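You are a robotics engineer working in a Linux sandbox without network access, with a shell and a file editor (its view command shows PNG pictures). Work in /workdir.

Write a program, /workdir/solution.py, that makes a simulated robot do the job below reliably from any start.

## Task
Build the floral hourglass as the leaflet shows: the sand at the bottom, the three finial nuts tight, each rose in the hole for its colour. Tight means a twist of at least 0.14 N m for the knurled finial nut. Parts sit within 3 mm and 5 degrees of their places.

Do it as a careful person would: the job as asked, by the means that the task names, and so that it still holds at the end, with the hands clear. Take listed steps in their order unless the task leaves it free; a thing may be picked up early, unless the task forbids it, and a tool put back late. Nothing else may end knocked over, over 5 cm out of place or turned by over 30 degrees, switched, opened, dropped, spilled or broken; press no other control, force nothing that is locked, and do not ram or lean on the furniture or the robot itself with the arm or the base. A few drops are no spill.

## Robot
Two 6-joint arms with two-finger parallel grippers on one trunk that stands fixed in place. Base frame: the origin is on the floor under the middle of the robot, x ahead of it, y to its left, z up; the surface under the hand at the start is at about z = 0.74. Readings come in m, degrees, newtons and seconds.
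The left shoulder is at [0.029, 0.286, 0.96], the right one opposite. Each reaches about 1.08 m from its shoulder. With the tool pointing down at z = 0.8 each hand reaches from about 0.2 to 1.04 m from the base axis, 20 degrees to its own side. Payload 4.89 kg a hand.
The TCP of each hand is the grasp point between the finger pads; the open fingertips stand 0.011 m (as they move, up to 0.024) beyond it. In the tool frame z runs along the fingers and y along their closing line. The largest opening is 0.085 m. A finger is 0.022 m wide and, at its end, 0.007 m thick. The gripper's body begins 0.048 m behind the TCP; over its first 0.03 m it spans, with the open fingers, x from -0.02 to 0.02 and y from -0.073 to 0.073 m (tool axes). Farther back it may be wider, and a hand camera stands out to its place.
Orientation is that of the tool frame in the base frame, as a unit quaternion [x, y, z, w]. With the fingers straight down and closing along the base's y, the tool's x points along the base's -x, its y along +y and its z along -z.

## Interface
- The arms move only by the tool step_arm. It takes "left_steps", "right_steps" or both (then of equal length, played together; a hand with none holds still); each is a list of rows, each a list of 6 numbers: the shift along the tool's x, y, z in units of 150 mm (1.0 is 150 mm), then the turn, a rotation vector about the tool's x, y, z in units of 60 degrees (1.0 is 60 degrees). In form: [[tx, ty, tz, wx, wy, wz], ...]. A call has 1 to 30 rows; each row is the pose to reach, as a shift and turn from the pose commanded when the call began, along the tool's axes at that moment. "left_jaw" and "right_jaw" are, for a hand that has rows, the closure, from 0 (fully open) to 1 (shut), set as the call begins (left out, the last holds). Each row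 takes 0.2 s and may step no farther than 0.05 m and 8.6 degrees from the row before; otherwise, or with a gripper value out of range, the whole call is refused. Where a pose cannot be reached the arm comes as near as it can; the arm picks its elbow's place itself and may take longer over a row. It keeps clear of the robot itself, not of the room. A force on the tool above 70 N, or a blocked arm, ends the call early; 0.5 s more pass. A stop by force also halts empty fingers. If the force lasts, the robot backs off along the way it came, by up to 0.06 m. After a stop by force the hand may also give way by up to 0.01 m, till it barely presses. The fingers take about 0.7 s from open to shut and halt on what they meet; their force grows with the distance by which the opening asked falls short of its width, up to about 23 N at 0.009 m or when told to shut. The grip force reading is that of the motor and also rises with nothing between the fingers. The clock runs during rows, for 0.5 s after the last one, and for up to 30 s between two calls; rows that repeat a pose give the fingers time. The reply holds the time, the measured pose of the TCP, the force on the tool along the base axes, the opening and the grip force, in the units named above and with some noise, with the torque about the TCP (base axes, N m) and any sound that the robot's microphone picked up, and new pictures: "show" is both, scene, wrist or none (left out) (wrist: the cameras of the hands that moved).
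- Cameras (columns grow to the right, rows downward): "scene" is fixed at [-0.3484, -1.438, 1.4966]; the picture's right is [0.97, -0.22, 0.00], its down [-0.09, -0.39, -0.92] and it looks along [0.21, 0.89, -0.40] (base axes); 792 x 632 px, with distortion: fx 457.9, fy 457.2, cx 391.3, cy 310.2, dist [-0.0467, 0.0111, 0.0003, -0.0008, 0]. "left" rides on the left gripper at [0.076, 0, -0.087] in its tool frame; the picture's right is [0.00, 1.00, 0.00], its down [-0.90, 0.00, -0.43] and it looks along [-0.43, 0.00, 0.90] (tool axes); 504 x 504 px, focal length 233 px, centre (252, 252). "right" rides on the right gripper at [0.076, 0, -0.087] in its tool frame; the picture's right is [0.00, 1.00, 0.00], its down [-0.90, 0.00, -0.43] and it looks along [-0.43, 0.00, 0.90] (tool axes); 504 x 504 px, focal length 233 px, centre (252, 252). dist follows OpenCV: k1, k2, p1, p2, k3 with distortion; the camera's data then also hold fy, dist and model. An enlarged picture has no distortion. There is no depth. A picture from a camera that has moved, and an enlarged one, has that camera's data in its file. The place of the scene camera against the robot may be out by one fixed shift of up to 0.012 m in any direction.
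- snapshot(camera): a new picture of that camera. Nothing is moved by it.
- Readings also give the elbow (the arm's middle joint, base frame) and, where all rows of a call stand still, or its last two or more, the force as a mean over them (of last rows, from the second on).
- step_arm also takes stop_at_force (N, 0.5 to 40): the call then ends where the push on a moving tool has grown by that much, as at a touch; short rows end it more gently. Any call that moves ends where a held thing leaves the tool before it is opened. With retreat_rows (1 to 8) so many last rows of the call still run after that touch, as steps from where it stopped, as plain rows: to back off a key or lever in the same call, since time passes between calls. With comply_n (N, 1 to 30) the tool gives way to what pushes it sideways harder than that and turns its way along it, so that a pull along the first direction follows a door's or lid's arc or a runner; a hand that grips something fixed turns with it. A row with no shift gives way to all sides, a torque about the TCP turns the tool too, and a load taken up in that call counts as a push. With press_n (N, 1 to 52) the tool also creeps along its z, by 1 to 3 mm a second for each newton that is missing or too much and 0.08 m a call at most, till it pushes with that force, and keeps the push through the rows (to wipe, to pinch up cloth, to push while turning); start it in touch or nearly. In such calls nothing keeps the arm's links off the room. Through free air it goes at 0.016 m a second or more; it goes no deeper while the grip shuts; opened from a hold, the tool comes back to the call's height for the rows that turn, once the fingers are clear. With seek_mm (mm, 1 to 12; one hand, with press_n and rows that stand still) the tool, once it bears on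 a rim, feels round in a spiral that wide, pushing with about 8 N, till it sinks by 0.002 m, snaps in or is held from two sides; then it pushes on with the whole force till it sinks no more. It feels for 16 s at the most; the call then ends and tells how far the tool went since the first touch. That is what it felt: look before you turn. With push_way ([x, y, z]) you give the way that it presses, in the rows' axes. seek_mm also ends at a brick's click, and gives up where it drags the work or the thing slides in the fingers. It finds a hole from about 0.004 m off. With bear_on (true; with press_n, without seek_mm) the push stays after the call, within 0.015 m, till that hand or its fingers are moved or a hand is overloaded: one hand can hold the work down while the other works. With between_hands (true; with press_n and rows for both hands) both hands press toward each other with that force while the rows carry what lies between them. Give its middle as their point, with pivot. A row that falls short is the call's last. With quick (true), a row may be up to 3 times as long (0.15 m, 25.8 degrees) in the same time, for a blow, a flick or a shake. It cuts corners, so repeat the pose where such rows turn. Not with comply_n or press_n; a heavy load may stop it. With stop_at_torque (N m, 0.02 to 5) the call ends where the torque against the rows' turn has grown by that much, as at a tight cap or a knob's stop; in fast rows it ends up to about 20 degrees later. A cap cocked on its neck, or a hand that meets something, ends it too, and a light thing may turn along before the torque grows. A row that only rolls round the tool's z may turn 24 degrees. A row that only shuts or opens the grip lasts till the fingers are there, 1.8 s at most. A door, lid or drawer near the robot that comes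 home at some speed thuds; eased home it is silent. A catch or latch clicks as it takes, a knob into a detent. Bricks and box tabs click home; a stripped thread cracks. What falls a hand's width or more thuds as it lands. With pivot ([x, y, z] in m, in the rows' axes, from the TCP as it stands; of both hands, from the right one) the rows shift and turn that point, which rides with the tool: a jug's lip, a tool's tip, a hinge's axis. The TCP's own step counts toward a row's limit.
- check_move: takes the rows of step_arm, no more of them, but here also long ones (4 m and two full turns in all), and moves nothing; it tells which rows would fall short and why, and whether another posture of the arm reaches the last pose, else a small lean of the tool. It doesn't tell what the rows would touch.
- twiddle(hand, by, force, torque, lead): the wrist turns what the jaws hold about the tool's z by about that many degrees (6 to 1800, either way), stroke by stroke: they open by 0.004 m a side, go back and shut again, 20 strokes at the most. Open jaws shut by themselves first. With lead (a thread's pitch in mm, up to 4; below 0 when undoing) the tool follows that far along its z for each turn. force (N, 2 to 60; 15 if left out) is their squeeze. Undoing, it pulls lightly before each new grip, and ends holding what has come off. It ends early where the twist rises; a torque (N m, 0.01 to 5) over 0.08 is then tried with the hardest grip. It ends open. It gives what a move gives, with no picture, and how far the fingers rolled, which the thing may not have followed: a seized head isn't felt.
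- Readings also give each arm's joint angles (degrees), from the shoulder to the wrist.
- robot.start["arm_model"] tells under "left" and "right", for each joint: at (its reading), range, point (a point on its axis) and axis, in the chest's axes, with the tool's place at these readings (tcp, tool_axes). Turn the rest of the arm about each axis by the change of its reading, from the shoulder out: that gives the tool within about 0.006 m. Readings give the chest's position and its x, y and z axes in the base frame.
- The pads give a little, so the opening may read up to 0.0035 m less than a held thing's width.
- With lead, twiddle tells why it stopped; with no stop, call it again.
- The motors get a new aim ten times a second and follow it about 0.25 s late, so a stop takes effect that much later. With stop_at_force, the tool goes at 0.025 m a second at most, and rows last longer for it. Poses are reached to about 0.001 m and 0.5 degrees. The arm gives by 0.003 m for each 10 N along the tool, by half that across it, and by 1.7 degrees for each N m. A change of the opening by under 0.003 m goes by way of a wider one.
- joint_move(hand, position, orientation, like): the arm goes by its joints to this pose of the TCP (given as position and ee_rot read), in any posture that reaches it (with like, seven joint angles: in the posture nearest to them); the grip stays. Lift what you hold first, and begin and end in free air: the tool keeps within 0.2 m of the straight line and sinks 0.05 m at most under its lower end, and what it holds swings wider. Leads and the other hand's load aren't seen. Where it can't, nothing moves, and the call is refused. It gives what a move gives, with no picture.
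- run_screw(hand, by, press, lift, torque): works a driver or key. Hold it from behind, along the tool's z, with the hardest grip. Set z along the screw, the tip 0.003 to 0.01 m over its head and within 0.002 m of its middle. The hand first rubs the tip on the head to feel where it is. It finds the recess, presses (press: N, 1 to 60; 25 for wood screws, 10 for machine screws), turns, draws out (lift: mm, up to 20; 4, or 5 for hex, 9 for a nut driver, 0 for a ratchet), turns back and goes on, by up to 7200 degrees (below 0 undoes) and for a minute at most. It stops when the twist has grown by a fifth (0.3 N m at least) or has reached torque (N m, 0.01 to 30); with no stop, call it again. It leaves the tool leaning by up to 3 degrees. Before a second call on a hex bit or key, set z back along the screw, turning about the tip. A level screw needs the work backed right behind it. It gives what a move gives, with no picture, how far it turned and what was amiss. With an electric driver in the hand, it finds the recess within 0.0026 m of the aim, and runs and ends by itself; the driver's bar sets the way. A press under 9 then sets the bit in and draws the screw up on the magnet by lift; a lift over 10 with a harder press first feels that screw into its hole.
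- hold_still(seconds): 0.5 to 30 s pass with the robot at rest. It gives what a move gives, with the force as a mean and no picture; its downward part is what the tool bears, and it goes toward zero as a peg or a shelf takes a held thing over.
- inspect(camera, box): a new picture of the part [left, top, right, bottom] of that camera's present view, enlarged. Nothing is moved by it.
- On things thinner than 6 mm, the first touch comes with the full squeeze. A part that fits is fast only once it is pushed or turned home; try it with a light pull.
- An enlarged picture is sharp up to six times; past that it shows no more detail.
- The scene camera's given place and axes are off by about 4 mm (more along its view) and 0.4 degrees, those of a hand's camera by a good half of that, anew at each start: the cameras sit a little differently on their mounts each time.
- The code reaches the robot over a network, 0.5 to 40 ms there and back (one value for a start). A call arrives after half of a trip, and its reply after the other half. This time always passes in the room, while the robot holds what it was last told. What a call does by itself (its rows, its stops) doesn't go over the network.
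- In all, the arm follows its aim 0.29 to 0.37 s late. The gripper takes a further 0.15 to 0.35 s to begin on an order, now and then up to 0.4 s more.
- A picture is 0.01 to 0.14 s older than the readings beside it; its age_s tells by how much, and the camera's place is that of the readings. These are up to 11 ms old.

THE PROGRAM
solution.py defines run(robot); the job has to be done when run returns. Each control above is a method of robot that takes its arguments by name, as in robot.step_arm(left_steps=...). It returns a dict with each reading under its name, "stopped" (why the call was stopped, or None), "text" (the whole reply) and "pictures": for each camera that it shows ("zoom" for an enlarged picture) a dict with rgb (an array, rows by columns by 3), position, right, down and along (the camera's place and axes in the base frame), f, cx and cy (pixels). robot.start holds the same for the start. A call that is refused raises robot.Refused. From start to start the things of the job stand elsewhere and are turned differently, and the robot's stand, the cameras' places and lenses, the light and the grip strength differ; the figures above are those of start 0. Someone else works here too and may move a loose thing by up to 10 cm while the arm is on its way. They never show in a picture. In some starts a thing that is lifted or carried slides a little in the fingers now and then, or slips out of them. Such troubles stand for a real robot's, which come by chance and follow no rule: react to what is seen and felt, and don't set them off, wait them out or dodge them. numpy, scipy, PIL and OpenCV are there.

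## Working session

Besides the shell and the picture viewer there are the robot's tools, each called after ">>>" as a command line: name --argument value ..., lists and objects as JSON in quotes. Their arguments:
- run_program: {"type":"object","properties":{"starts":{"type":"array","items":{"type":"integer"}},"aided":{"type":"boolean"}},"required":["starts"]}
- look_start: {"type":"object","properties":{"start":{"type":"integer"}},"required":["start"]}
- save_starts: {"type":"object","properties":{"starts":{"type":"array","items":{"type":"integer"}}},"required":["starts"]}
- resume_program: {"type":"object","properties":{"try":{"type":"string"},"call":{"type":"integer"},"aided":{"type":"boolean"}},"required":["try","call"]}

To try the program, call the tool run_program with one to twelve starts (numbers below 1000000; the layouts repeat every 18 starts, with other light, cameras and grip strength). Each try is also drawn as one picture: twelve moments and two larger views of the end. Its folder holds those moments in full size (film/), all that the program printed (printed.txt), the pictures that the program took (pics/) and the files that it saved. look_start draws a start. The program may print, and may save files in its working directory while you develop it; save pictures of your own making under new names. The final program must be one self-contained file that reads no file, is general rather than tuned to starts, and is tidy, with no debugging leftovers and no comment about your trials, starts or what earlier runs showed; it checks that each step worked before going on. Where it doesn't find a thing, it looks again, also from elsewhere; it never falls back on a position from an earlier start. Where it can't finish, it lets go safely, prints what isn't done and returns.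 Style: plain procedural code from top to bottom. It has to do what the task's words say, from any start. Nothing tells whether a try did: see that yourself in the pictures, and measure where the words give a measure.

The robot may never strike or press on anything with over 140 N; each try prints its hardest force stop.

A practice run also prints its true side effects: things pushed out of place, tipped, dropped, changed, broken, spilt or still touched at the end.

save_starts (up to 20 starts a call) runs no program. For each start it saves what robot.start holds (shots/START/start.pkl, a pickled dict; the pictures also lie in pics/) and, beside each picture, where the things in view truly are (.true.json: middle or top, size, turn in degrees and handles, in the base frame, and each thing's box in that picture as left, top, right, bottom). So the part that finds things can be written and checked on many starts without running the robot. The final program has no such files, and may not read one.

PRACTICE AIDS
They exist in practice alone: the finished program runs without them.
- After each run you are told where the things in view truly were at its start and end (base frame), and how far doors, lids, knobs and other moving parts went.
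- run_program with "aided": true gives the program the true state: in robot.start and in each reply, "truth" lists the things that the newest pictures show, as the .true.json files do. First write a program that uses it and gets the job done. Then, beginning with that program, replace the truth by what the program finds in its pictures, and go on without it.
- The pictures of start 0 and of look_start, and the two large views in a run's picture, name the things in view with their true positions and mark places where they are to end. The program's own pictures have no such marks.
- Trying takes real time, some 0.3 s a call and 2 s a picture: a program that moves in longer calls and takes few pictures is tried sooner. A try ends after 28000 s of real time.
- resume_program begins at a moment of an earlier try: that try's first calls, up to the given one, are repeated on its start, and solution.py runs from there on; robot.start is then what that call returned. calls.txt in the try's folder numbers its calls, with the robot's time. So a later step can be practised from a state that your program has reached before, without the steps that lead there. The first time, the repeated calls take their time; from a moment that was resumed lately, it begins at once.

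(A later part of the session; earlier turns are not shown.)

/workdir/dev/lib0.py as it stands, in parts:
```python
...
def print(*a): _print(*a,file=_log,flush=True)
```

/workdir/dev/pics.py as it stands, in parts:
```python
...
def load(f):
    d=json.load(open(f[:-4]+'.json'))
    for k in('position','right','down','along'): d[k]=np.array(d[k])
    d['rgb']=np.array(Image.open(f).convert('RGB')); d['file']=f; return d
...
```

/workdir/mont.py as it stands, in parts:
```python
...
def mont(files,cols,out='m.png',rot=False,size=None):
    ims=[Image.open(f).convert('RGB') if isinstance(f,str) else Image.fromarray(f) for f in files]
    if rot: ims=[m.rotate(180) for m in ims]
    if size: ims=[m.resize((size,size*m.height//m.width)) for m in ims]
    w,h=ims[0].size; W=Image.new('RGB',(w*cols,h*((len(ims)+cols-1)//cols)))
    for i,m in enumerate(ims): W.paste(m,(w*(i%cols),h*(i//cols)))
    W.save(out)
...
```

```bash
cd /workdir; ls; ls dev runs; cat dev/lib0.py; cat dev/pics.py; cat mont.py; cat truthsum.py
```

```text
dev
m.png
m0.png
m1.png
mont.py
pics
runs
shots
solution.py
start0
truthsum.py
dev:
lib0.py
pics.py

runs:
002_start12
003_start12
004_start9
005_start12
006_start12
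007_start18
007_start19
007_start20
007_start21
007_start22
007_start27
008_start12
009_start12
import numpy as np, cv2, pickle, time
from scipy.spatial.transform import Rotation as Rot
from PIL import Image
S={}
def Rz(a): return Rot.from_euler('z',a,degrees=True).as_matrix()
def Ry(a): return Rot.from_euler('y',a,degrees=True).as_matrix()
def Rx(a): return Rot.from_euler('x',a,degrees=True).as_matrix()
DOWN=np.diag([-1.,1,-1])
def ori(yaw=0,pitch=0):
    return Rz(yaw)@Ry(-pitch)@DOWN
def init(robot):
    S['robot']=robot; S['r']=robot.start
    for h in('left','right'): S[h]=meas(h)
def meas(h):
    r=S['r']; return np.array(r[h+'_position']),Rot.from_quat(r[h+'_ee_rot']).as_matrix()
def move(h,p=None,R=None,jaw=None,step=0.045,astep=8,hold=0,**kw):
    p0,R0=S[h]
    p=p0 if p is None else np.array(p,float); R=R0 if R is None else R
    w=Rot.from_matrix(R0.T@R).as_rotvec(); d=R0.T@(p-p0)
    n=max(1,int(np.ceil(np.linalg.norm(d)/step)),int(np.ceil(np.degrees(np.linalg.norm(w))/astep)))
    if n+hold>30:
        move(h,(p+p0)/2,R0@Rot.from_rotvec(w/2).as_matrix(),jaw,step,astep,0,**kw)
        if S['r']['stopped']: return S['r']
        return move(h,p,R,jaw,step,astep,hold,**kw)
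    rows=[list(np.r_[d*t/0.15,np.degrees(w)*t/60]) for t in list(np.arange(1,n+1)/n)+[1]*hold]
    a={h+'_steps':[[float(x) for x in r] for r in rows]}
    if jaw is not None: a[h+'_jaw']=jaw
    r=S['robot'].step_arm(**a,**kw); S['r']=r
    S[h]=(p,R)
    if r['stopped']:
        print('STOP',r['stopped']); S[h]=meas(h)
    return r
def campose(c,yaw,look):
    "tool pose with camera at c, heading yaw, looking `look` degrees from straight down"
    R=ori(yaw,look-25.5); return np.array(c)-R@np.array([0.076,0,-0.087]),R
def snap(h): return S['robot'].snapshot(camera=h)['pictures'][h]
def zoom(h,box): return S['robot'].inspect(camera=h,box=[int(x) for x in box])['pictures']['zoom']
def proj(pic,P):
    d=np.array(P)-pic['position']; z=d@pic['along']
    return np.stack([pic['cx']+pic['f']*(d@pic['right'])/z,pic['cy']+pic['f']*(d@pic['down'])/z],-1)
def campic(h):
    p,R=meas(h)
    return dict(position=p+R@[0.076,0,-0.087],right=R@[0,1,0],down=R@[-0.9028,0,-0.43],along=R@[-0.43,0,0.9028],f=233,cx=252,cy=252)
def zoomat(h,P,size):
    c=campic(h); u=proj(c,P); s=max(42,size/2*233/((np.array(P)-c['position'])@c['along']))
    s=int(min(s,252)); u=np.clip(np.round(u),s,504-s)
    return zoom(h,[u[0]-s,u[1]-s,u[0]+s,u[1]+s])
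def look(h,P,dist,yaw,ang,size,jaw=None):
    d=Rz(yaw)@[np.sin(np.radians(ang)),0,-np.cos(np.radians(ang))]
    p,R=campose(np.array(P)-dist*d,yaw,ang+10)
    p0,R0=S[h]
    if np.linalg.norm(p0[:2]-p[:2])>0.02:
        if p0[2]<1.0: move(h,[*p0[:2],1.0])
        move(h,[*p[:2],max(p[2],1.0)],R)
    move(h,p,R,jaw=jaw,hold=3)
    return zoomat(h,P,size)
np.set_printoptions(precision=2,suppress=True,linewidth=200)
def jaw(g): return float(np.clip(1-g/0.085,0,1))
def rep(h,n=''):
    r=S['r'];p,R=meas(h)
    print(n,'t',r['clock'],'p',p*1000,'err',(p-S[h][0])*1000,np.degrees(Rot.from_matrix(R@S[h][1].T).as_rotvec()),'F',r[h+'_wrist_force'],'gap',r[h+'_finger_gap'],r[h+'_finger_force'],r['stopped'],[ (k,v) for k,v in r.items() if not k.startswith(('left','right','chest','clock','text','pictures','truth','stopped'))])
def fine(h,p,R,n=2):
    p=np.array(p,float); move(h,p,R,hold=2)
    for i in range(n):
        pm,Rm=meas(h); pc,Rc=S[h]
        move(h,pc+p-pm,R@Rm.T@Rc,hold=2)
        pm,Rm=meas(h); print('   fine',(pm-p)*1000,np.degrees(Rot.from_matrix(Rm@R.T).as_rotvec()))
def rel(h,d,**k): return move(h,S[h][0]+np.array(d),**k)
def over(h,p,R,z=1.0,**k):
    move(h,[*S[h][0][:2],max(z,S[h][0][2])]); move(h,[p[0],p[1],z],R,**k)
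def move2(L,Rr,hold=2):
    a={};n=1
    D={}
    for h,(p,R) in (('left',L),('right',Rr)):
        p0,R0=S[h]; w=Rot.from_matrix(R0.T@R).as_rotvec(); d=R0.T@(np.array(p)-p0); D[h]=d,w
        n=max(n,int(np.ceil(np.linalg.norm(d)/0.048)),int(np.ceil(np.degrees(np.linalg.norm(w))/8.4)))
        S[h]=(np.array(p,float),R)
    for h,(d,w) in D.items():
        a[h+'_steps']=[[float(x) for x in np.r_[d*t/0.15,np.degrees(w)*t/60]] for t in list(np.arange(1,n+1)/n)+[1]*hold]
    S['r']=S['robot'].step_arm(**a)
    if S['r']['stopped']: print('STOP',S['r']['stopped'])
_log=open('log.txt','w'); _print=print
def print(*a): _print(*a,file=_log,flush=True)
import json,numpy as np,glob
from PIL import Image
def load(f):
    d=json.load(open(f[:-4]+'.json'))
    for k in('position','right','down','along'): d[k]=np.array(d[k])
    d['rgb']=np.array(Image.open(f).convert('RGB')); d['file']=f; return d
def ray(p,u,v):
    d=p['along']+p['right']*(u-p['cx'])/p['f']+p['down']*(v-p['cy'])/p['f']; return d/np.linalg.norm(d)
def onz(p,u,v,z):
    d=ray(p,u,v); return p['position']+d*(z-p['position'][2])/d[2]
def tri(obs):
    A=np.zeros((3,3));b=np.zeros(3)
    for p,u,v in obs:
        d=ray(p,u,v);M=np.eye(3)-np.outer(d,d);A+=M;b+=M@p['position']
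    return np.linalg.solve(A,b)
import sys
from PIL import Image
def mont(files,cols,out='m.png',rot=False,size=None):
    ims=[Image.open(f).convert('RGB') if isinstance(f,str) else Image.fromarray(f) for f in files]
    if rot: ims=[m.rotate(180) for m in ims]
    if size: ims=[m.resize((size,size*m.height//m.width)) for m in ims]
    w,h=ims[0].size; W=Image.new('RGB',(w*cols,h*((len(ims)+cols-1)//cols)))
    for i,m in enumerate(ims): W.paste(m,(w*(i%cols),h*(i//cols)))
    W.save(out)
if __name__=='__main__':
    mont(sys.argv[4:],int(sys.argv[1]),rot=sys.argv[2]=='r',size=int(sys.argv[3]))
import json,sys,pickle
def truth(s):
    T={}
    for c in ['scene','left','right']:
        for t in json.load(open(f'shots/{s}/pics/000_{c}.true.json'))['things']:
            T[(t['name'],tuple(t.get('centre',t.get('top'))))]=t
    return [T[k] for k in sorted(T)]
if __name__=='__main__':
  for s in map(int,sys.argv[1:]):
    print('START',s)
    last=None
    for t in truth(s):
        n=t['name'].split(); n=n[0][:2]+n[-1][:3]
        if n!=last: print(' |',n,end=' ')
        last=n
        print('(%d,%d,%d t%d)'%(*[round(1000*x) for x in t['centre']],t['tilt']),end='')
    print()
```

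View /workdir/start0/pics/000_scene.png

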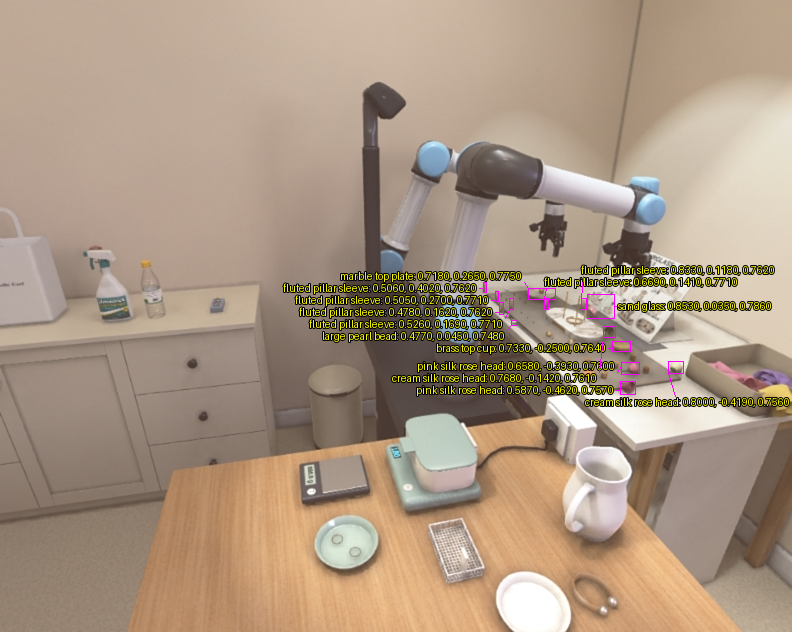

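```bash
cd /workdir; cat > /tmp/a.py <<'E'
import pickle,sys
sys.path.insert(0,'.')
from mont import mont
d=pickle.load(open('runs/007_start18/data.pkl','rb'))
print(d.keys(), d['xb'])
for k in ['wide','survey','cal']:
    for h,p in d[k]: print(k,h,p['rgb'].shape,p['position'],p['along'],p['f'],p['cx'],p['cy'])
print(d['survey'][0][1].keys())
mont([p['rgb'] for h,p in d['survey']],4,rot=True,size=480)
E
python3 /tmp/a.py; python3 truthsum.py 0 1 2 3 4 5 6 7 8 9 10 11 12 13 14 15 16 17
```

```text
dict_keys(['xb', 'truth', 'wide', 'survey', 'cal', 'arm', 'reads']) 0.6779999999999999
wide left (504, 504, 3) [0.5438 0.1607 1.2461] [ 4.303e-01  7.000e-04 -9.026e-01] 232.8 252.0 252.0
wide left (504, 504, 3) [0.5438 0.1607 1.2461] [ 4.303e-01  7.000e-04 -9.026e-01] 682.2 548.0 369.2
wide right (504, 504, 3) [ 0.5425 -0.2416  1.2469] [ 0.43    0.001  -0.9028] 232.8 252.0 252.0
wide right (504, 504, 3) [ 0.5425 -0.2416  1.2469] [ 0.43    0.001  -0.9028] 682.2 -17.6 366.3
survey left (504, 504, 3) [0.6013 0.0801 1.2156] [ 4.305e-01  9.000e-04 -9.026e-01] 419.1 252.0 453.6
survey right (504, 504, 3) [ 0.6055 -0.422   1.2181] [ 0.4303  0.001  -0.9027] 419.1 252.0 453.6
survey left (504, 504, 3) [0.6002 0.3401 1.2163] [ 4.304e-01  6.000e-04 -9.026e-01] 419.1 252.0 453.6
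survey right (504, 504, 3) [ 0.602  -0.1803  1.2178] [ 4.302e-01  9.000e-04 -9.027e-01] 419.1 252.0 453.6
survey left (504, 504, 3) [0.7306 0.3389 1.2157] [ 4.299e-01  4.000e-04 -9.029e-01] 419.1 252.0 453.6
survey right (504, 504, 3) [ 0.7325 -0.1804  1.2165] [ 0.4299  0.001  -0.9029] 419.1 252.0 453.6
survey left (504, 504, 3) [0.7273 0.0805 1.2149] [ 0.4325  0.     -0.9016] 419.1 252.0 453.6
survey right (504, 504, 3) [ 0.7316 -0.4201  1.2158] [ 0.4304  0.0011 -0.9027] 419.1 252.0 453.6
cal left (504, 504, 3) [ 0.6782 -0.0485  1.1019] [ 3.425e-01 -6.000e-04 -9.396e-01] 580.9 252.0 464.1
cal left (504, 504, 3) [0.56   0.1516 1.0059] [ 0.4593 -0.7811 -0.4229] 580.9 254.5 464.1
cal left (504, 504, 3) [ 0.7496 -0.0078  1.0904] [-0.4933 -0.2888 -0.8205] 580.9 252.0 466.6
cal right (504, 504, 3) [ 0.6772 -0.0492  1.1032] [ 0.3402 -0.0021 -0.9404] 580.9 252.0 459.1
cal right (504, 504, 3) [ 0.5629 -0.2527  1.0072] [ 0.4537  0.7845 -0.4227] 580.9 249.5 464.1
cal right (504, 504, 3) [ 0.752  -0.0939  1.0927] [-0.494   0.2878 -0.8205] 580.9 252.0 461.6
dict_keys(['position', 'right', 'down', 'along', 'f', 'cx', 'cy', 'age_s', 'rgb'])
START 0
 | brcup (733,-250,764 t0) | crhea (768,-142,761 t64)(800,-419,756 t79) | flsle (478,162,762 t0)(505,270,771 t0)(506,402,762 t0)(526,169,771 t0)(669,141,771 t0)(833,118,762 t0) | labea (477,45,748 t0)(477,110,748 t0)(616,392,748 t180) | mapla (718,265,775 t0) | pihea (587,-462,757 t80)(658,-393,760 t65) | sagla (853,35,786 t59)
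START 1
 | brcup (733,-250,764 t0) | crhea (624,-373,760 t65)(708,-479,752 t64) | flsle (462,185,762 t0)(468,247,762 t0)(479,340,762 t0)(573,153,771 t0)(583,62,771 t0)(644,168,771 t0) | labea (467,49,748 t0)(484,-5,748 t0)(512,101,757 t0) | mapla (718,265,775 t0) | pihea (548,-435,760 t65)(749,-418,773 t180) | sagla (845,139,791 t49)
START 2
 | brcup (733,-250,764 t0) | crhea (489,-87,751 t65)(642,-471,756 t78) | flsle (483,192,762 t0)(539,11,771 t0)(626,386,762 t0)(643,122,771 t0)(700,382,762 t0)(712,156,771 t0) | labea (462,237,748 t180)(485,322,748 t0)(547,-34,757 t0) | mapla (718,265,775 t0) | pihea (465,-342,750 t67)(742,-346,760 t65) | sagla (851,33,794 t43)
START 3
 | brcup (533,-250,764 t0) | crhea (404,-275,761 t64)(506,-512,752 t64) | flsle (285,302,762 t0)(318,159,771 t0)(332,225,771 t0)(360,353,771 t0)(368,-9,771 t0)(439,442,762 t0) | labea (279,-130,748 t0)(329,-291,757 t0)(581,57,757 t0) | mapla (518,265,775 t0) | pihea (379,-49,760 t65)(573,-332,760 t65) | sagla (580,147,801 t0)
START 4
 | brcup (733,-250,764 t0) | crhea (801,-365,756 t77)(801,-151,756 t78) | flsle (474,116,746 t90)(550,48,771 t0)(574,283,771 t0)(584,93,771 t0)(588,27,771 t0)(810,10,762 t0) | labea (515,-264,757 t0)(677,179,757 t0)(835,312,748 t180) | mapla (718,265,775 t0) | pihea (510,-470,752 t64)(725,-400,760 t65) | sagla (617,154,801 t0)
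START 5
 | brcup (733,-250,764 t0) | crhea (471,-434,764 t180)(810,-106,751 t65) | flsle (466,363,762 t0)(503,156,771 t0)(504,92,771 t0)(558,386,762 t0)(589,53,771 t0)(668,379,762 t0) | labea (461,-146,748 t0)(511,308,757 t0)(878,193,748 t0) | mapla (718,265,775 t0) | pihea (521,-298,761 t64)(892,-360,751 t65) | sagla (849,112,795 t40)
START 6
 | brcup (733,-250,764 t0) | crhea (571,-414,760 t65)(811,-512,751 t65) | flsle (473,322,746 t90)(677,180,771 t0)(716,389,762 t0)(780,99,771 t0)(819,18,762 t0)(827,162,762 t0) | labea (484,101,748 t0)(585,200,757 t0)(774,-88,757 t0) | mapla (718,265,775 t0) | pihea (578,-486,751 t65)(776,-352,760 t65) | sagla (759,161,801 t0)
START 7
 | brcup (783,-250,764 t0) | crhea (681,-508,752 t64)(686,-445,761 t64) | flsle (515,88,762 t0)(627,88,771 t0)(628,255,771 t0)(646,163,771 t0)(694,118,771 t0)(872,260,746 t90) | labea (536,237,748 t0)(550,309,757 t0)(699,358,757 t0) | mapla (768,265,775 t0) | pihea (579,-299,773 t180)(642,-336,760 t65) | sagla (847,11,801 t0)
START 8
 | brcup (633,-250,764 t0) | crhea (388,-415,751 t65)(719,-408,756 t76) | flsle (374,102,762 t0)(461,299,771 t0)(464,-3,771 t0)(519,271,771 t0)(717,182,762 t0)(724,228,746 t90) | labea (389,378,748 t0)(411,122,757 t0)(493,195,757 t0) | mapla (618,265,775 t0) | pihea (451,-101,774 t180)(492,-297,761 t64) | sagla (543,129,801 t0)
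START 9
 | brcup (833,-250,764 t0) | crhea (602,-58,761 t64)(803,-481,752 t64) | flsle (595,383,762 t0)(603,296,771 t0)(609,167,771 t0)(625,14,771 t0)(628,331,771 t0)(684,90,771 t0) | labea (684,-28,757 t0)(712,196,757 t0)(733,345,757 t0) | mapla (818,265,775 t0) | pihea (893,-380,757 t56)(909,-115,752 t64) | sagla (953,90,786 t60)
START 10
 | brcup (533,-250,764 t0) | crhea (339,-454,757 t56)(355,-280,760 t65) | flsle (309,-43,771 t0)(426,181,771 t0)(461,383,746 t90)(640,157,762 t0) | knnut (267,-145,751 t0)(333,-162,760 t0) | labea (267,-207,748 t0)(496,132,757 t0) | mapla (518,265,775 t0) | orhea (582,-438,760 t66) | pihea (405,-296,760 t65)(585,-279,773 t180) | sagla (579,134,801 t0)
START 11
 | brcup (733,-250,764 t0) | crhea (629,-494,752 t64)(635,-265,761 t64) | flsle (463,129,762 t0)(479,25,762 t0)(601,271,771 t0)(629,382,762 t0)(669,131,771 t0)(737,355,771 t0) | labea (510,355,757 t0)(620,171,757 t0)(793,124,757 t0) | mapla (718,265,775 t0) | pihea (644,-407,761 t64)(786,-434,773 t180) | sagla (858,59,789 t55)
START 12
 | brcup (733,-250,764 t0) | crhea (779,-392,760 t65)(820,-135,751 t65) | flsle (469,289,762 t0)(520,-40,771 t0)(602,403,762 t0)(603,126,771 t0)(641,145,771 t0)(673,377,762 t0) | labea (483,214,748 t0)(599,314,757 t0)(789,147,757 t0) | mapla (718,265,775 t0) | pihea (532,-210,760 t65)(691,-387,760 t65) | sagla (708,157,801 t0)
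START 13
 | brcup (733,-250,764 t0) | crhea (562,-465,756 t78)(721,-445,760 t66) | flsle (469,214,762 t0)(487,381,762 t0)(528,390,762 t0)(566,145,771 t0)(632,293,771 t0)(805,134,762 t0) | labea (505,-126,757 t0)(618,160,757 t0)(812,-162,748 t0) | mapla (718,265,775 t0) | pihea (649,-280,760 t65)(802,-276,756 t77) | sagla (855,16,790 t52)
START 14
 | brcup (733,-250,764 t0) | crhea (649,-296,760 t65)(811,-385,751 t65) | flsle (486,220,762 t0)(513,277,771 t0)(529,308,771 t0)(576,348,771 t0)(590,36,771 t0)(618,378,762 t0) | labea (474,311,748 t0)(595,217,757 t0)(824,63,748 t0) | mapla (718,265,775 t0) | pihea (592,-456,757 t55)(782,-152,760 t65) | sagla (733,150,801 t0)
START 15
 | brcup (733,-250,764 t0) | crhea (626,-436,773 t180)(808,-387,752 t64) | flsle (468,251,762 t0)(469,110,762 t0)(525,259,771 t0)(596,120,771 t0)(607,419,762 t0)(678,356,771 t0) | labea (466,-87,748 t0)(474,170,748 t0)(712,137,757 t0) | mapla (718,265,775 t0) | pihea (663,-495,751 t65)(811,-199,751 t65) | sagla (783,154,801 t0)
START 16
 | brcup (733,-250,764 t0) | crhea (710,-369,760 t65)(743,-504,751 t65) | flsle (472,335,762 t0)(557,-90,771 t0)(568,352,771 t0)(685,388,762 t0)(821,179,746 t90)(826,240,762 t0) | labea (468,231,748 t0)(614,248,757 t0)(810,-140,748 t0) | mapla (718,265,775 t0) | pihea (488,-403,751 t65)(630,-322,760 t65) | sagla (663,154,801 t0)
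START 17
 | brcup (683,-250,764 t0) | crhea (462,-394,759 t62)(757,-385,756 t77) | flsle (422,87,746 t90)(431,311,762 t0)(479,221,771 t0)(530,214,771 t0)(531,323,771 t0)(596,184,771 t0) | labea (490,-19,757 t0)(492,387,748 t0)(535,-142,757 t0) | mapla (668,265,775 t0) | pihea (423,-99,751 t65)(605,-499,752 t64) | sagla (737,137,801 t0)
```

View /workdir/m.png

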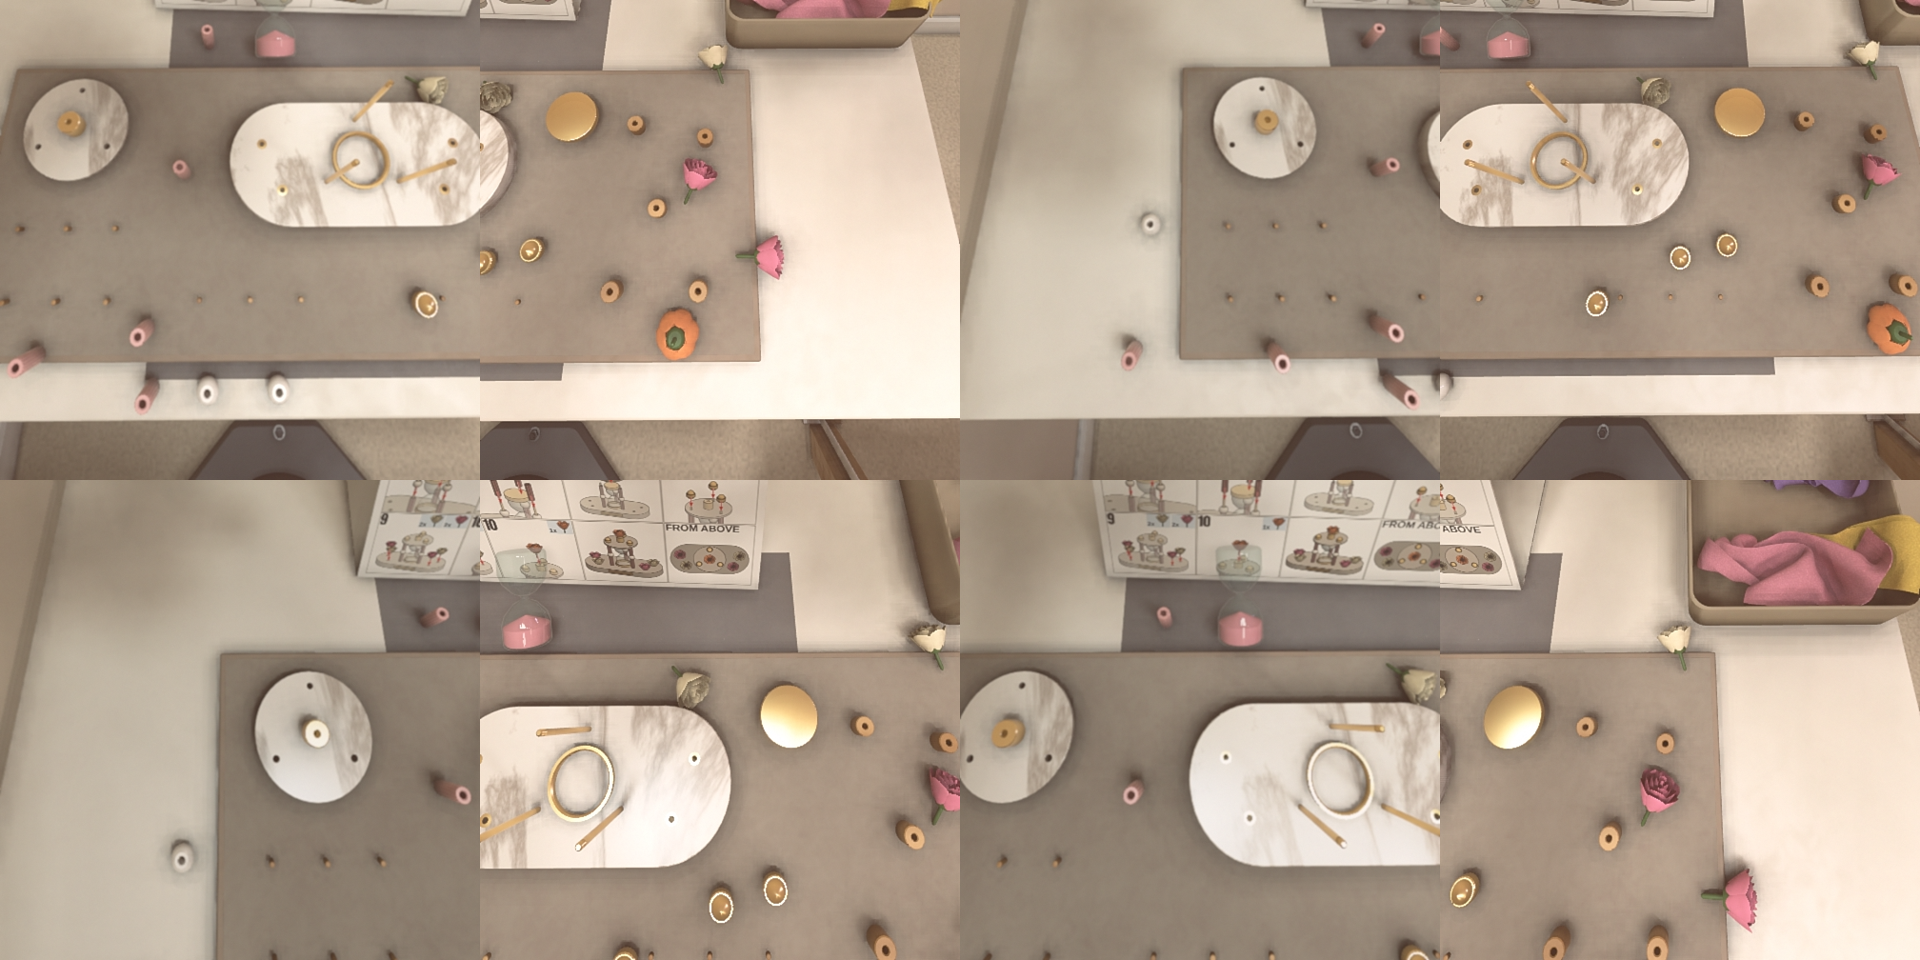

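```bash
cd /workdir; cat > /tmp/a.py <<'E'
import pickle,sys,glob
sys.path.insert(0,'.')
from mont import mont
d=pickle.load(open('runs/007_start19/data.pkl','rb'))
mont([p['rgb'] for h,p in d['cal']]+[p['rgb'] for h,p in d['wide']][::2],4,size=480,out='m0.png')
f=sorted(glob.glob('runs/003_start12/pics/*.png')); print(len(f))
mont(f,8,size=240,out='m1.png')
print(d['arm'])
E
python3 /tmp/a.py
```

```text
19
{'left': {'at': [11.23, 2.35, 0.0, 98.14, 100.5, 90.0, 11.23], 'range': [[-170.0, 170.0], [-95.0, 112.0], [0.0, 0.0], [2.0, 164.0], [-66.0, 273.0], [-170.0, 170.0], [-175.0, 175.0]], 'point': [[0.06, 0.42, 0.0], [0.0331, 0.2846, 0.0], [0.0331, 0.2846, 0.0], [0.0758, 0.4097, 0.4246], [0.4538, 0.3346, 0.3532], [0.4291, 0.2101, 0.3532], [0.5272, 0.1906, 0.2532]], 'axis': [[0.0, 0.0, -1.0], [0.1948, 0.9808, 0.0], [0.0, 0.0, 0.0], [0.1948, 0.9808, 0.0], [-0.1948, -0.9808, 0.0], [0.9808, -0.1948, 0.0], [0.0, 0.0001, 1.0]], 'slides': [False, False, False, False, False, False, False], 'tcp': [0.5272, 0.1906, 0.1112], 'tool_axes': [[-1.0, 0.0, 0.0], [0.0, 1.0, -0.0001], [0.0, -0.0001, -1.0]]}, 'right': {'at': [-11.92, 13.79, 0.0, 94.45, 108.24, 90.0, -11.92], 'range': [[-170.0, 170.0], [-95.0, 112.0], [0.0, 0.0], [2.0, 164.0], [-66.0, 273.0], [-170.0, 170.0], [-175.0, 175.0]], 'point': [[0.06, -0.42, 0.0], [0.0885, -0.285, 0.0], [0.0885, -0.285, 0.0], [0.1606, -0.4341, 0.4127], [0.5249, -0.511, 0.29], [0.5511, -0.3867, 0.29], [0.6489, -0.4074, 0.19]], 'axis': [[0.0, 0.0, 1.0], [0.2066, 0.9784, 0.0], [0.0, 0.0, 0.0], [0.2066, 0.9784, 0.0], [-0.2066, -0.9784, 0.0], [-0.9784, 0.2066, 0.0], [0.0, 0.0, -1.0]], 'slides': [False, False, False, False, False, False, False], 'tcp': [0.6489, -0.4074, 0.048], 'tool_axes': [[-1.0, 0.0, 0.0], [0.0, 1.0, 0.0], [0.0, 0.0, -1.0]]}}
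```

View /workdir/m0.png

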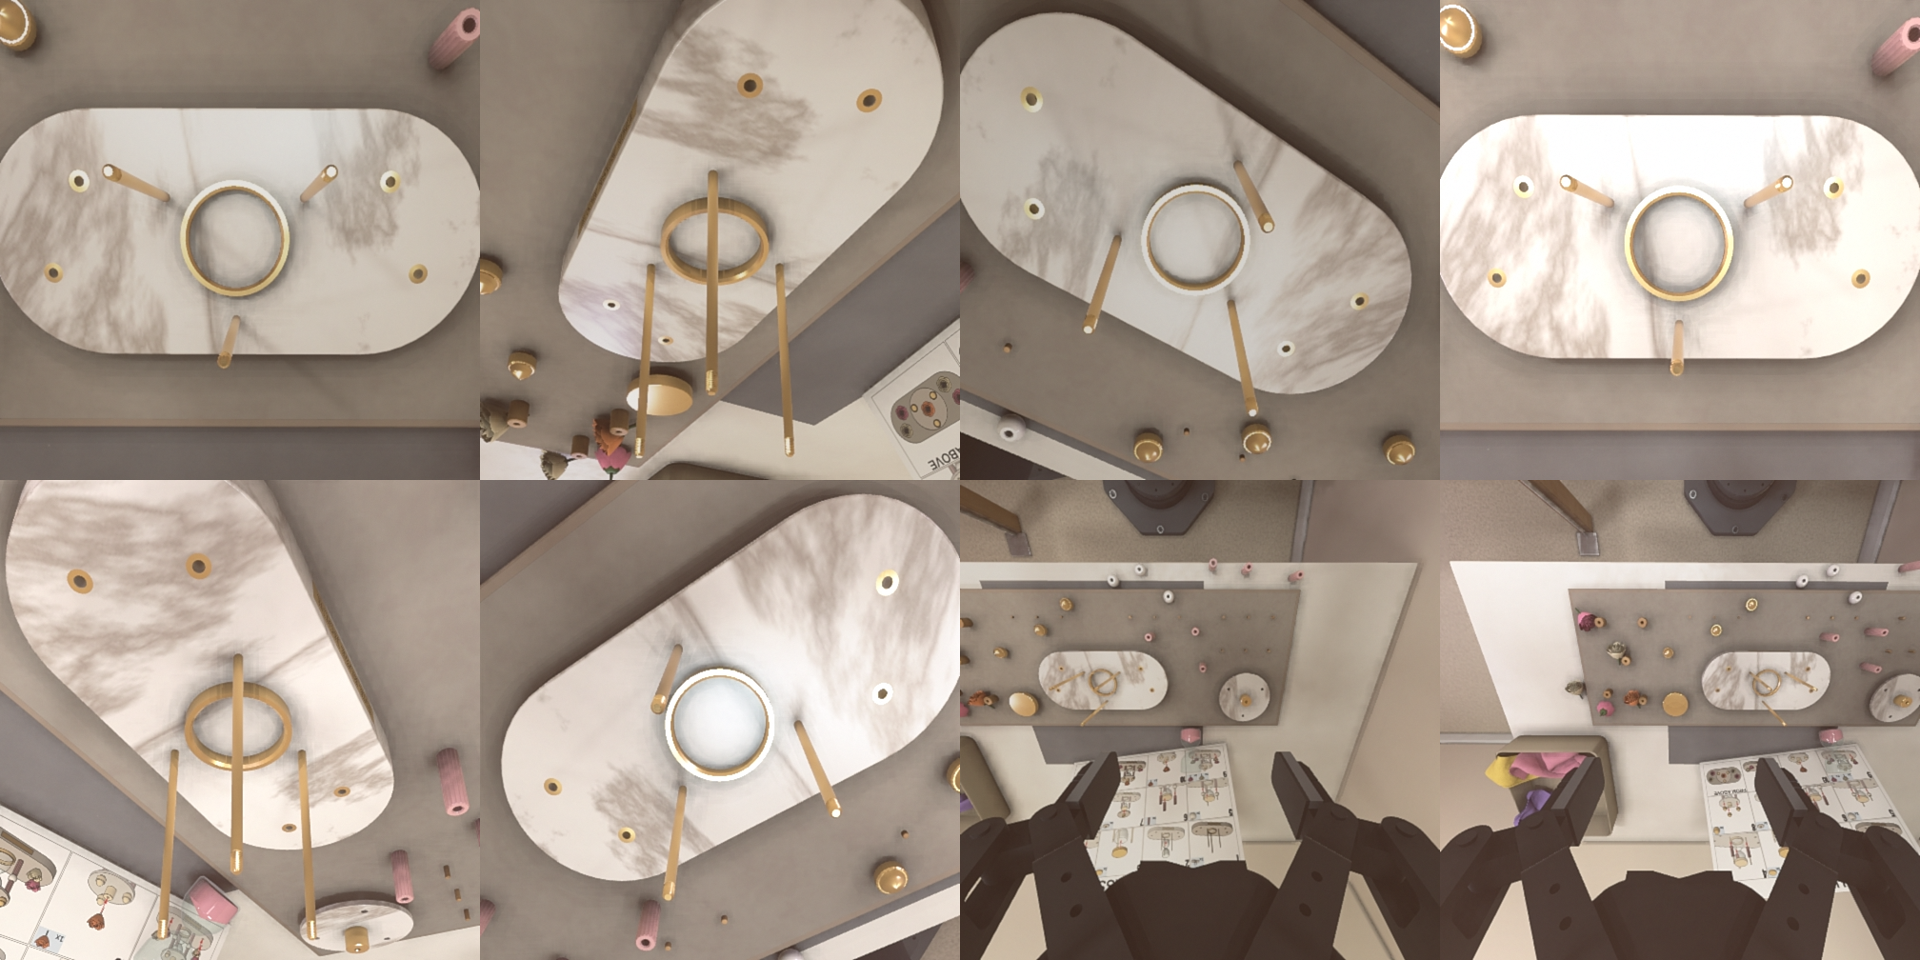

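View /workdir/m1.png

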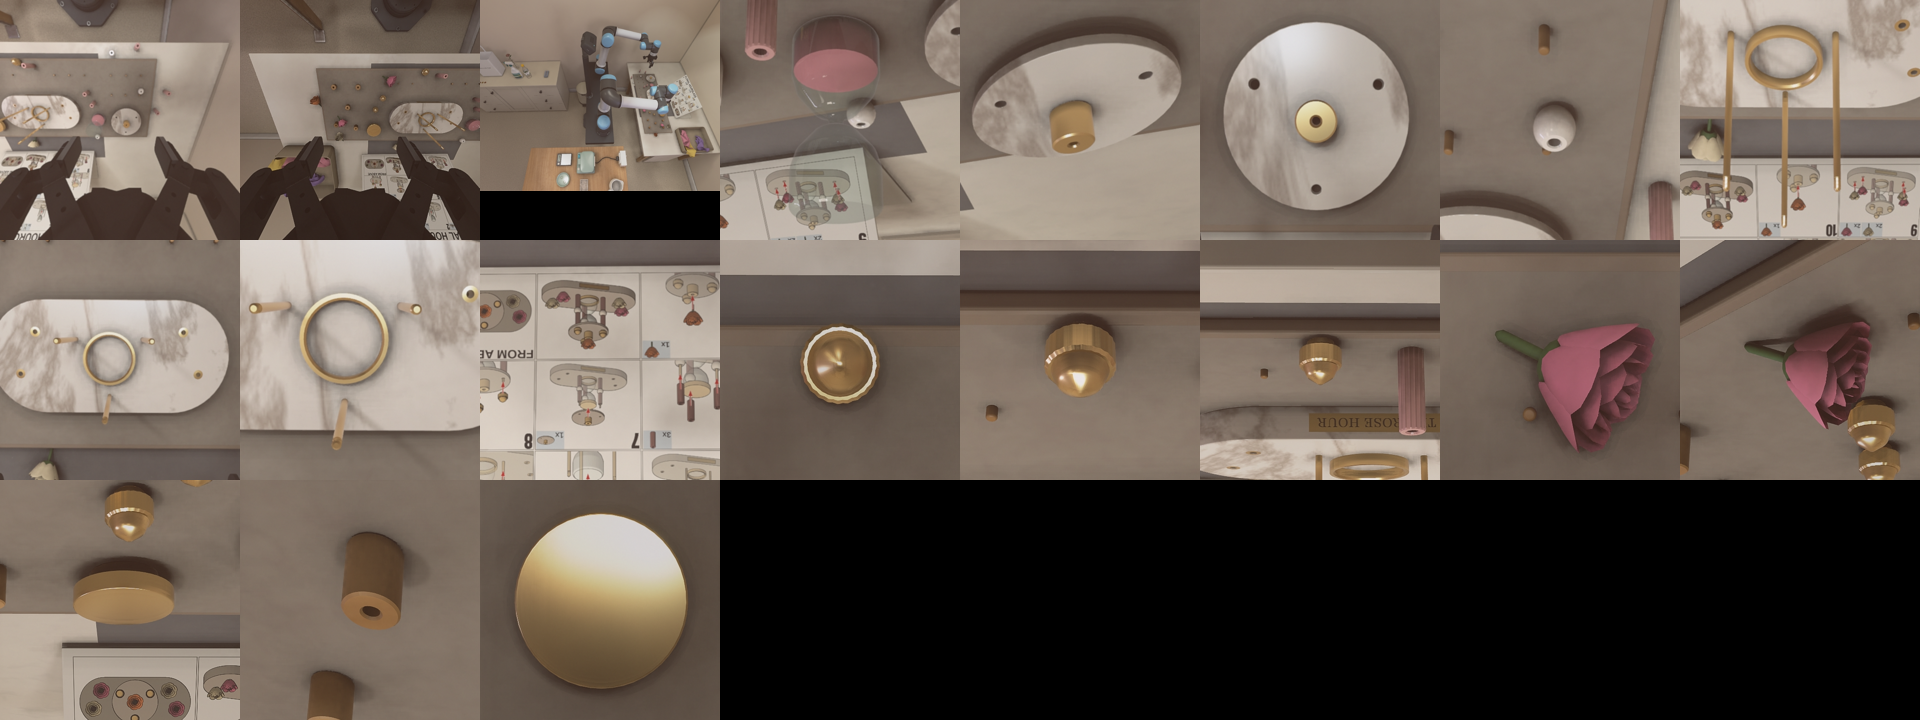

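```bash
cd /workdir; cat > /tmp/a.py <<'E'
import pickle,sys,glob,json
import numpy as np
d=pickle.load(open('runs/007_start18/data.pkl','rb'))
T=d['truth']
print(type(T),len(T))
for t in (T.values() if isinstance(T,dict) else T): print({k:v for k,v in t.items() if k not in('box',)})
print(type(d['reads']),len(d['reads'])); print(d['reads'][0])
E
python3 /tmp/a.py | cut -c1-260 | head -40; python3 -c "
import cv2,scipy,numpy;print(cv2.__version__,scipy.__version__,numpy.__version__)"; python3 --version; ls runs/007_start18; tail -30 runs/007_start18/calls.txt | cut -c1-100
```

```text
<class 'list'> 16
{'name': 'sand glass', 'centre': [0.853, 0.035, 0.786], 'size': [0.05, 0.05, 0.104], 'yaw': 133.0, 'tilt': 59, 'foot_top_z': [0.73, 0.842]}
{'name': 'brass top cup', 'centre': [0.733, -0.25, 0.764], 'size': [0.058, 0.058, 0.01], 'yaw': -90.0, 'tilt': 0, 'foot_top_z': [0.759, 0.769]}
{'name': 'fluted pillar sleeve', 'centre': [0.526, 0.169, 0.771], 'size': [0.014, 0.014, 0.045], 'yaw': 177.0, 'tilt': 0, 'foot_top_z': [0.749, 0.794]}
{'name': 'fluted pillar sleeve', 'centre': [0.505, 0.27, 0.771], 'size': [0.014, 0.014, 0.045], 'yaw': -62.0, 'tilt': 0, 'foot_top_z': [0.749, 0.794]}
{'name': 'large pearl bead', 'centre': [0.477, 0.045, 0.748], 'size': [0.021, 0.02, 0.017], 'yaw': 52.0, 'tilt': 0, 'foot_top_z': [0.74, 0.757]}
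{'name': 'fluted pillar sleeve', 'centre': [0.478, 0.162, 0.762], 'size': [0.014, 0.014, 0.045], 'yaw': -20.0, 'tilt': 0, 'foot_top_z': [0.74, 0.785]}
{'name': 'fluted pillar sleeve', 'centre': [0.669, 0.141, 0.771], 'size': [0.014, 0.014, 0.045], 'yaw': -13.0, 'tilt': 0, 'foot_top_z': [0.749, 0.794]}
{'name': 'large pearl bead', 'centre': [0.615, 0.392, 0.748], 'size': [0.021, 0.02, 0.017], 'yaw': 71.0, 'tilt': 180, 'foot_top_z': [0.74, 0.757]}
{'name': 'fluted pillar sleeve', 'centre': [0.833, 0.118, 0.762], 'size': [0.014, 0.014, 0.045], 'yaw': -72.0, 'tilt': 0, 'foot_top_z': [0.74, 0.785]}
{'name': 'fluted pillar sleeve', 'centre': [0.506, 0.402, 0.762], 'size': [0.014, 0.014, 0.045], 'yaw': -80.0, 'tilt': 0, 'foot_top_z': [0.74, 0.785]}
{'name': 'large pearl bead', 'centre': [0.477, 0.11, 0.748], 'size': [0.021, 0.02, 0.017], 'yaw': -132.0, 'tilt': 0, 'foot_top_z': [0.74, 0.757]}
{'name': 'marble top plate', 'centre': [0.718, 0.265, 0.775], 'size': [0.116, 0.116, 0.028], 'yaw': -90.0, 'tilt': 0, 'foot_top_z': [0.761, 0.789]}
{'name': 'pink silk rose head', 'centre': [0.658, -0.393, 0.76], 'size': [0.04, 0.04, 0.049], 'yaw': 40.0, 'tilt': 65, 'foot_top_z': [0.724, 0.796]}
{'name': 'cream silk rose head', 'centre': [0.768, -0.142, 0.761], 'size': [0.04, 0.04, 0.049], 'yaw': -123.0, 'tilt': 64, 'foot_top_z': [0.73, 0.791]}
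{'name': 'pink silk rose head', 'centre': [0.587, -0.462, 0.757], 'size': [0.04, 0.04, 0.049], 'yaw': -178.0, 'tilt': 80, 'foot_top_z': [0.728, 0.785]}
{'name': 'cream silk rose head', 'centre': [0.801, -0.419, 0.756], 'size': [0.04, 0.04, 0.049], 'yaw': -70.0, 'tilt': 79, 'foot_top_z': [0.727, 0.785]}
<class 'list'> 11
{'left_position': [0.6202, 0.1604, 1.1604], 'left_ee_rot': [0.0, 1.0, 0.0, 0.0], 'left_wrist_force': [0.3, -0.4, 0.5], 'left_mean force': [-0.28, 0.06, 1.02], 'left_wrist_torque': [0.01, 0.02, 0.01], 'left_finger_gap': 0.0853, 'left_finger_force': 0.0, 'left_j
4.12.0 1.16.1 2.3.5
Python 3.13.15
calls.txt
data.pkl
film
film.png
pics
printed.txt
solution.py
26 30.5 s step_arm
27 30.6 s inspect
28 33.9 s step_arm
29 33.9 s inspect
30 37.7 s step_arm
31 37.7 s inspect
32 42.2 s step_arm
33 43.2 s step_arm
34 44.1 s step_arm
35 45.0 s step_arm
36 46.0 s step_arm
37 46.9 s step_arm
38 47.8 s step_arm
39 48.8 s step_arm
40 49.7 s step_arm
41 50.6 s step_arm
42 51.5 s step_arm
43 52.5 s step_arm
44 53.4 s step_arm
45 54.3 s step_arm
46 55.2 s step_arm
47 56.2 s step_arm
48 57.1 s step_arm
49 58.0 s step_arm
50 59.0 s step_arm
51 59.9 s step_arm
52 60.8 s step_arm
53 61.8 s step_arm
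54 62.7 s step_arm
55 63.6 s step_arm
```

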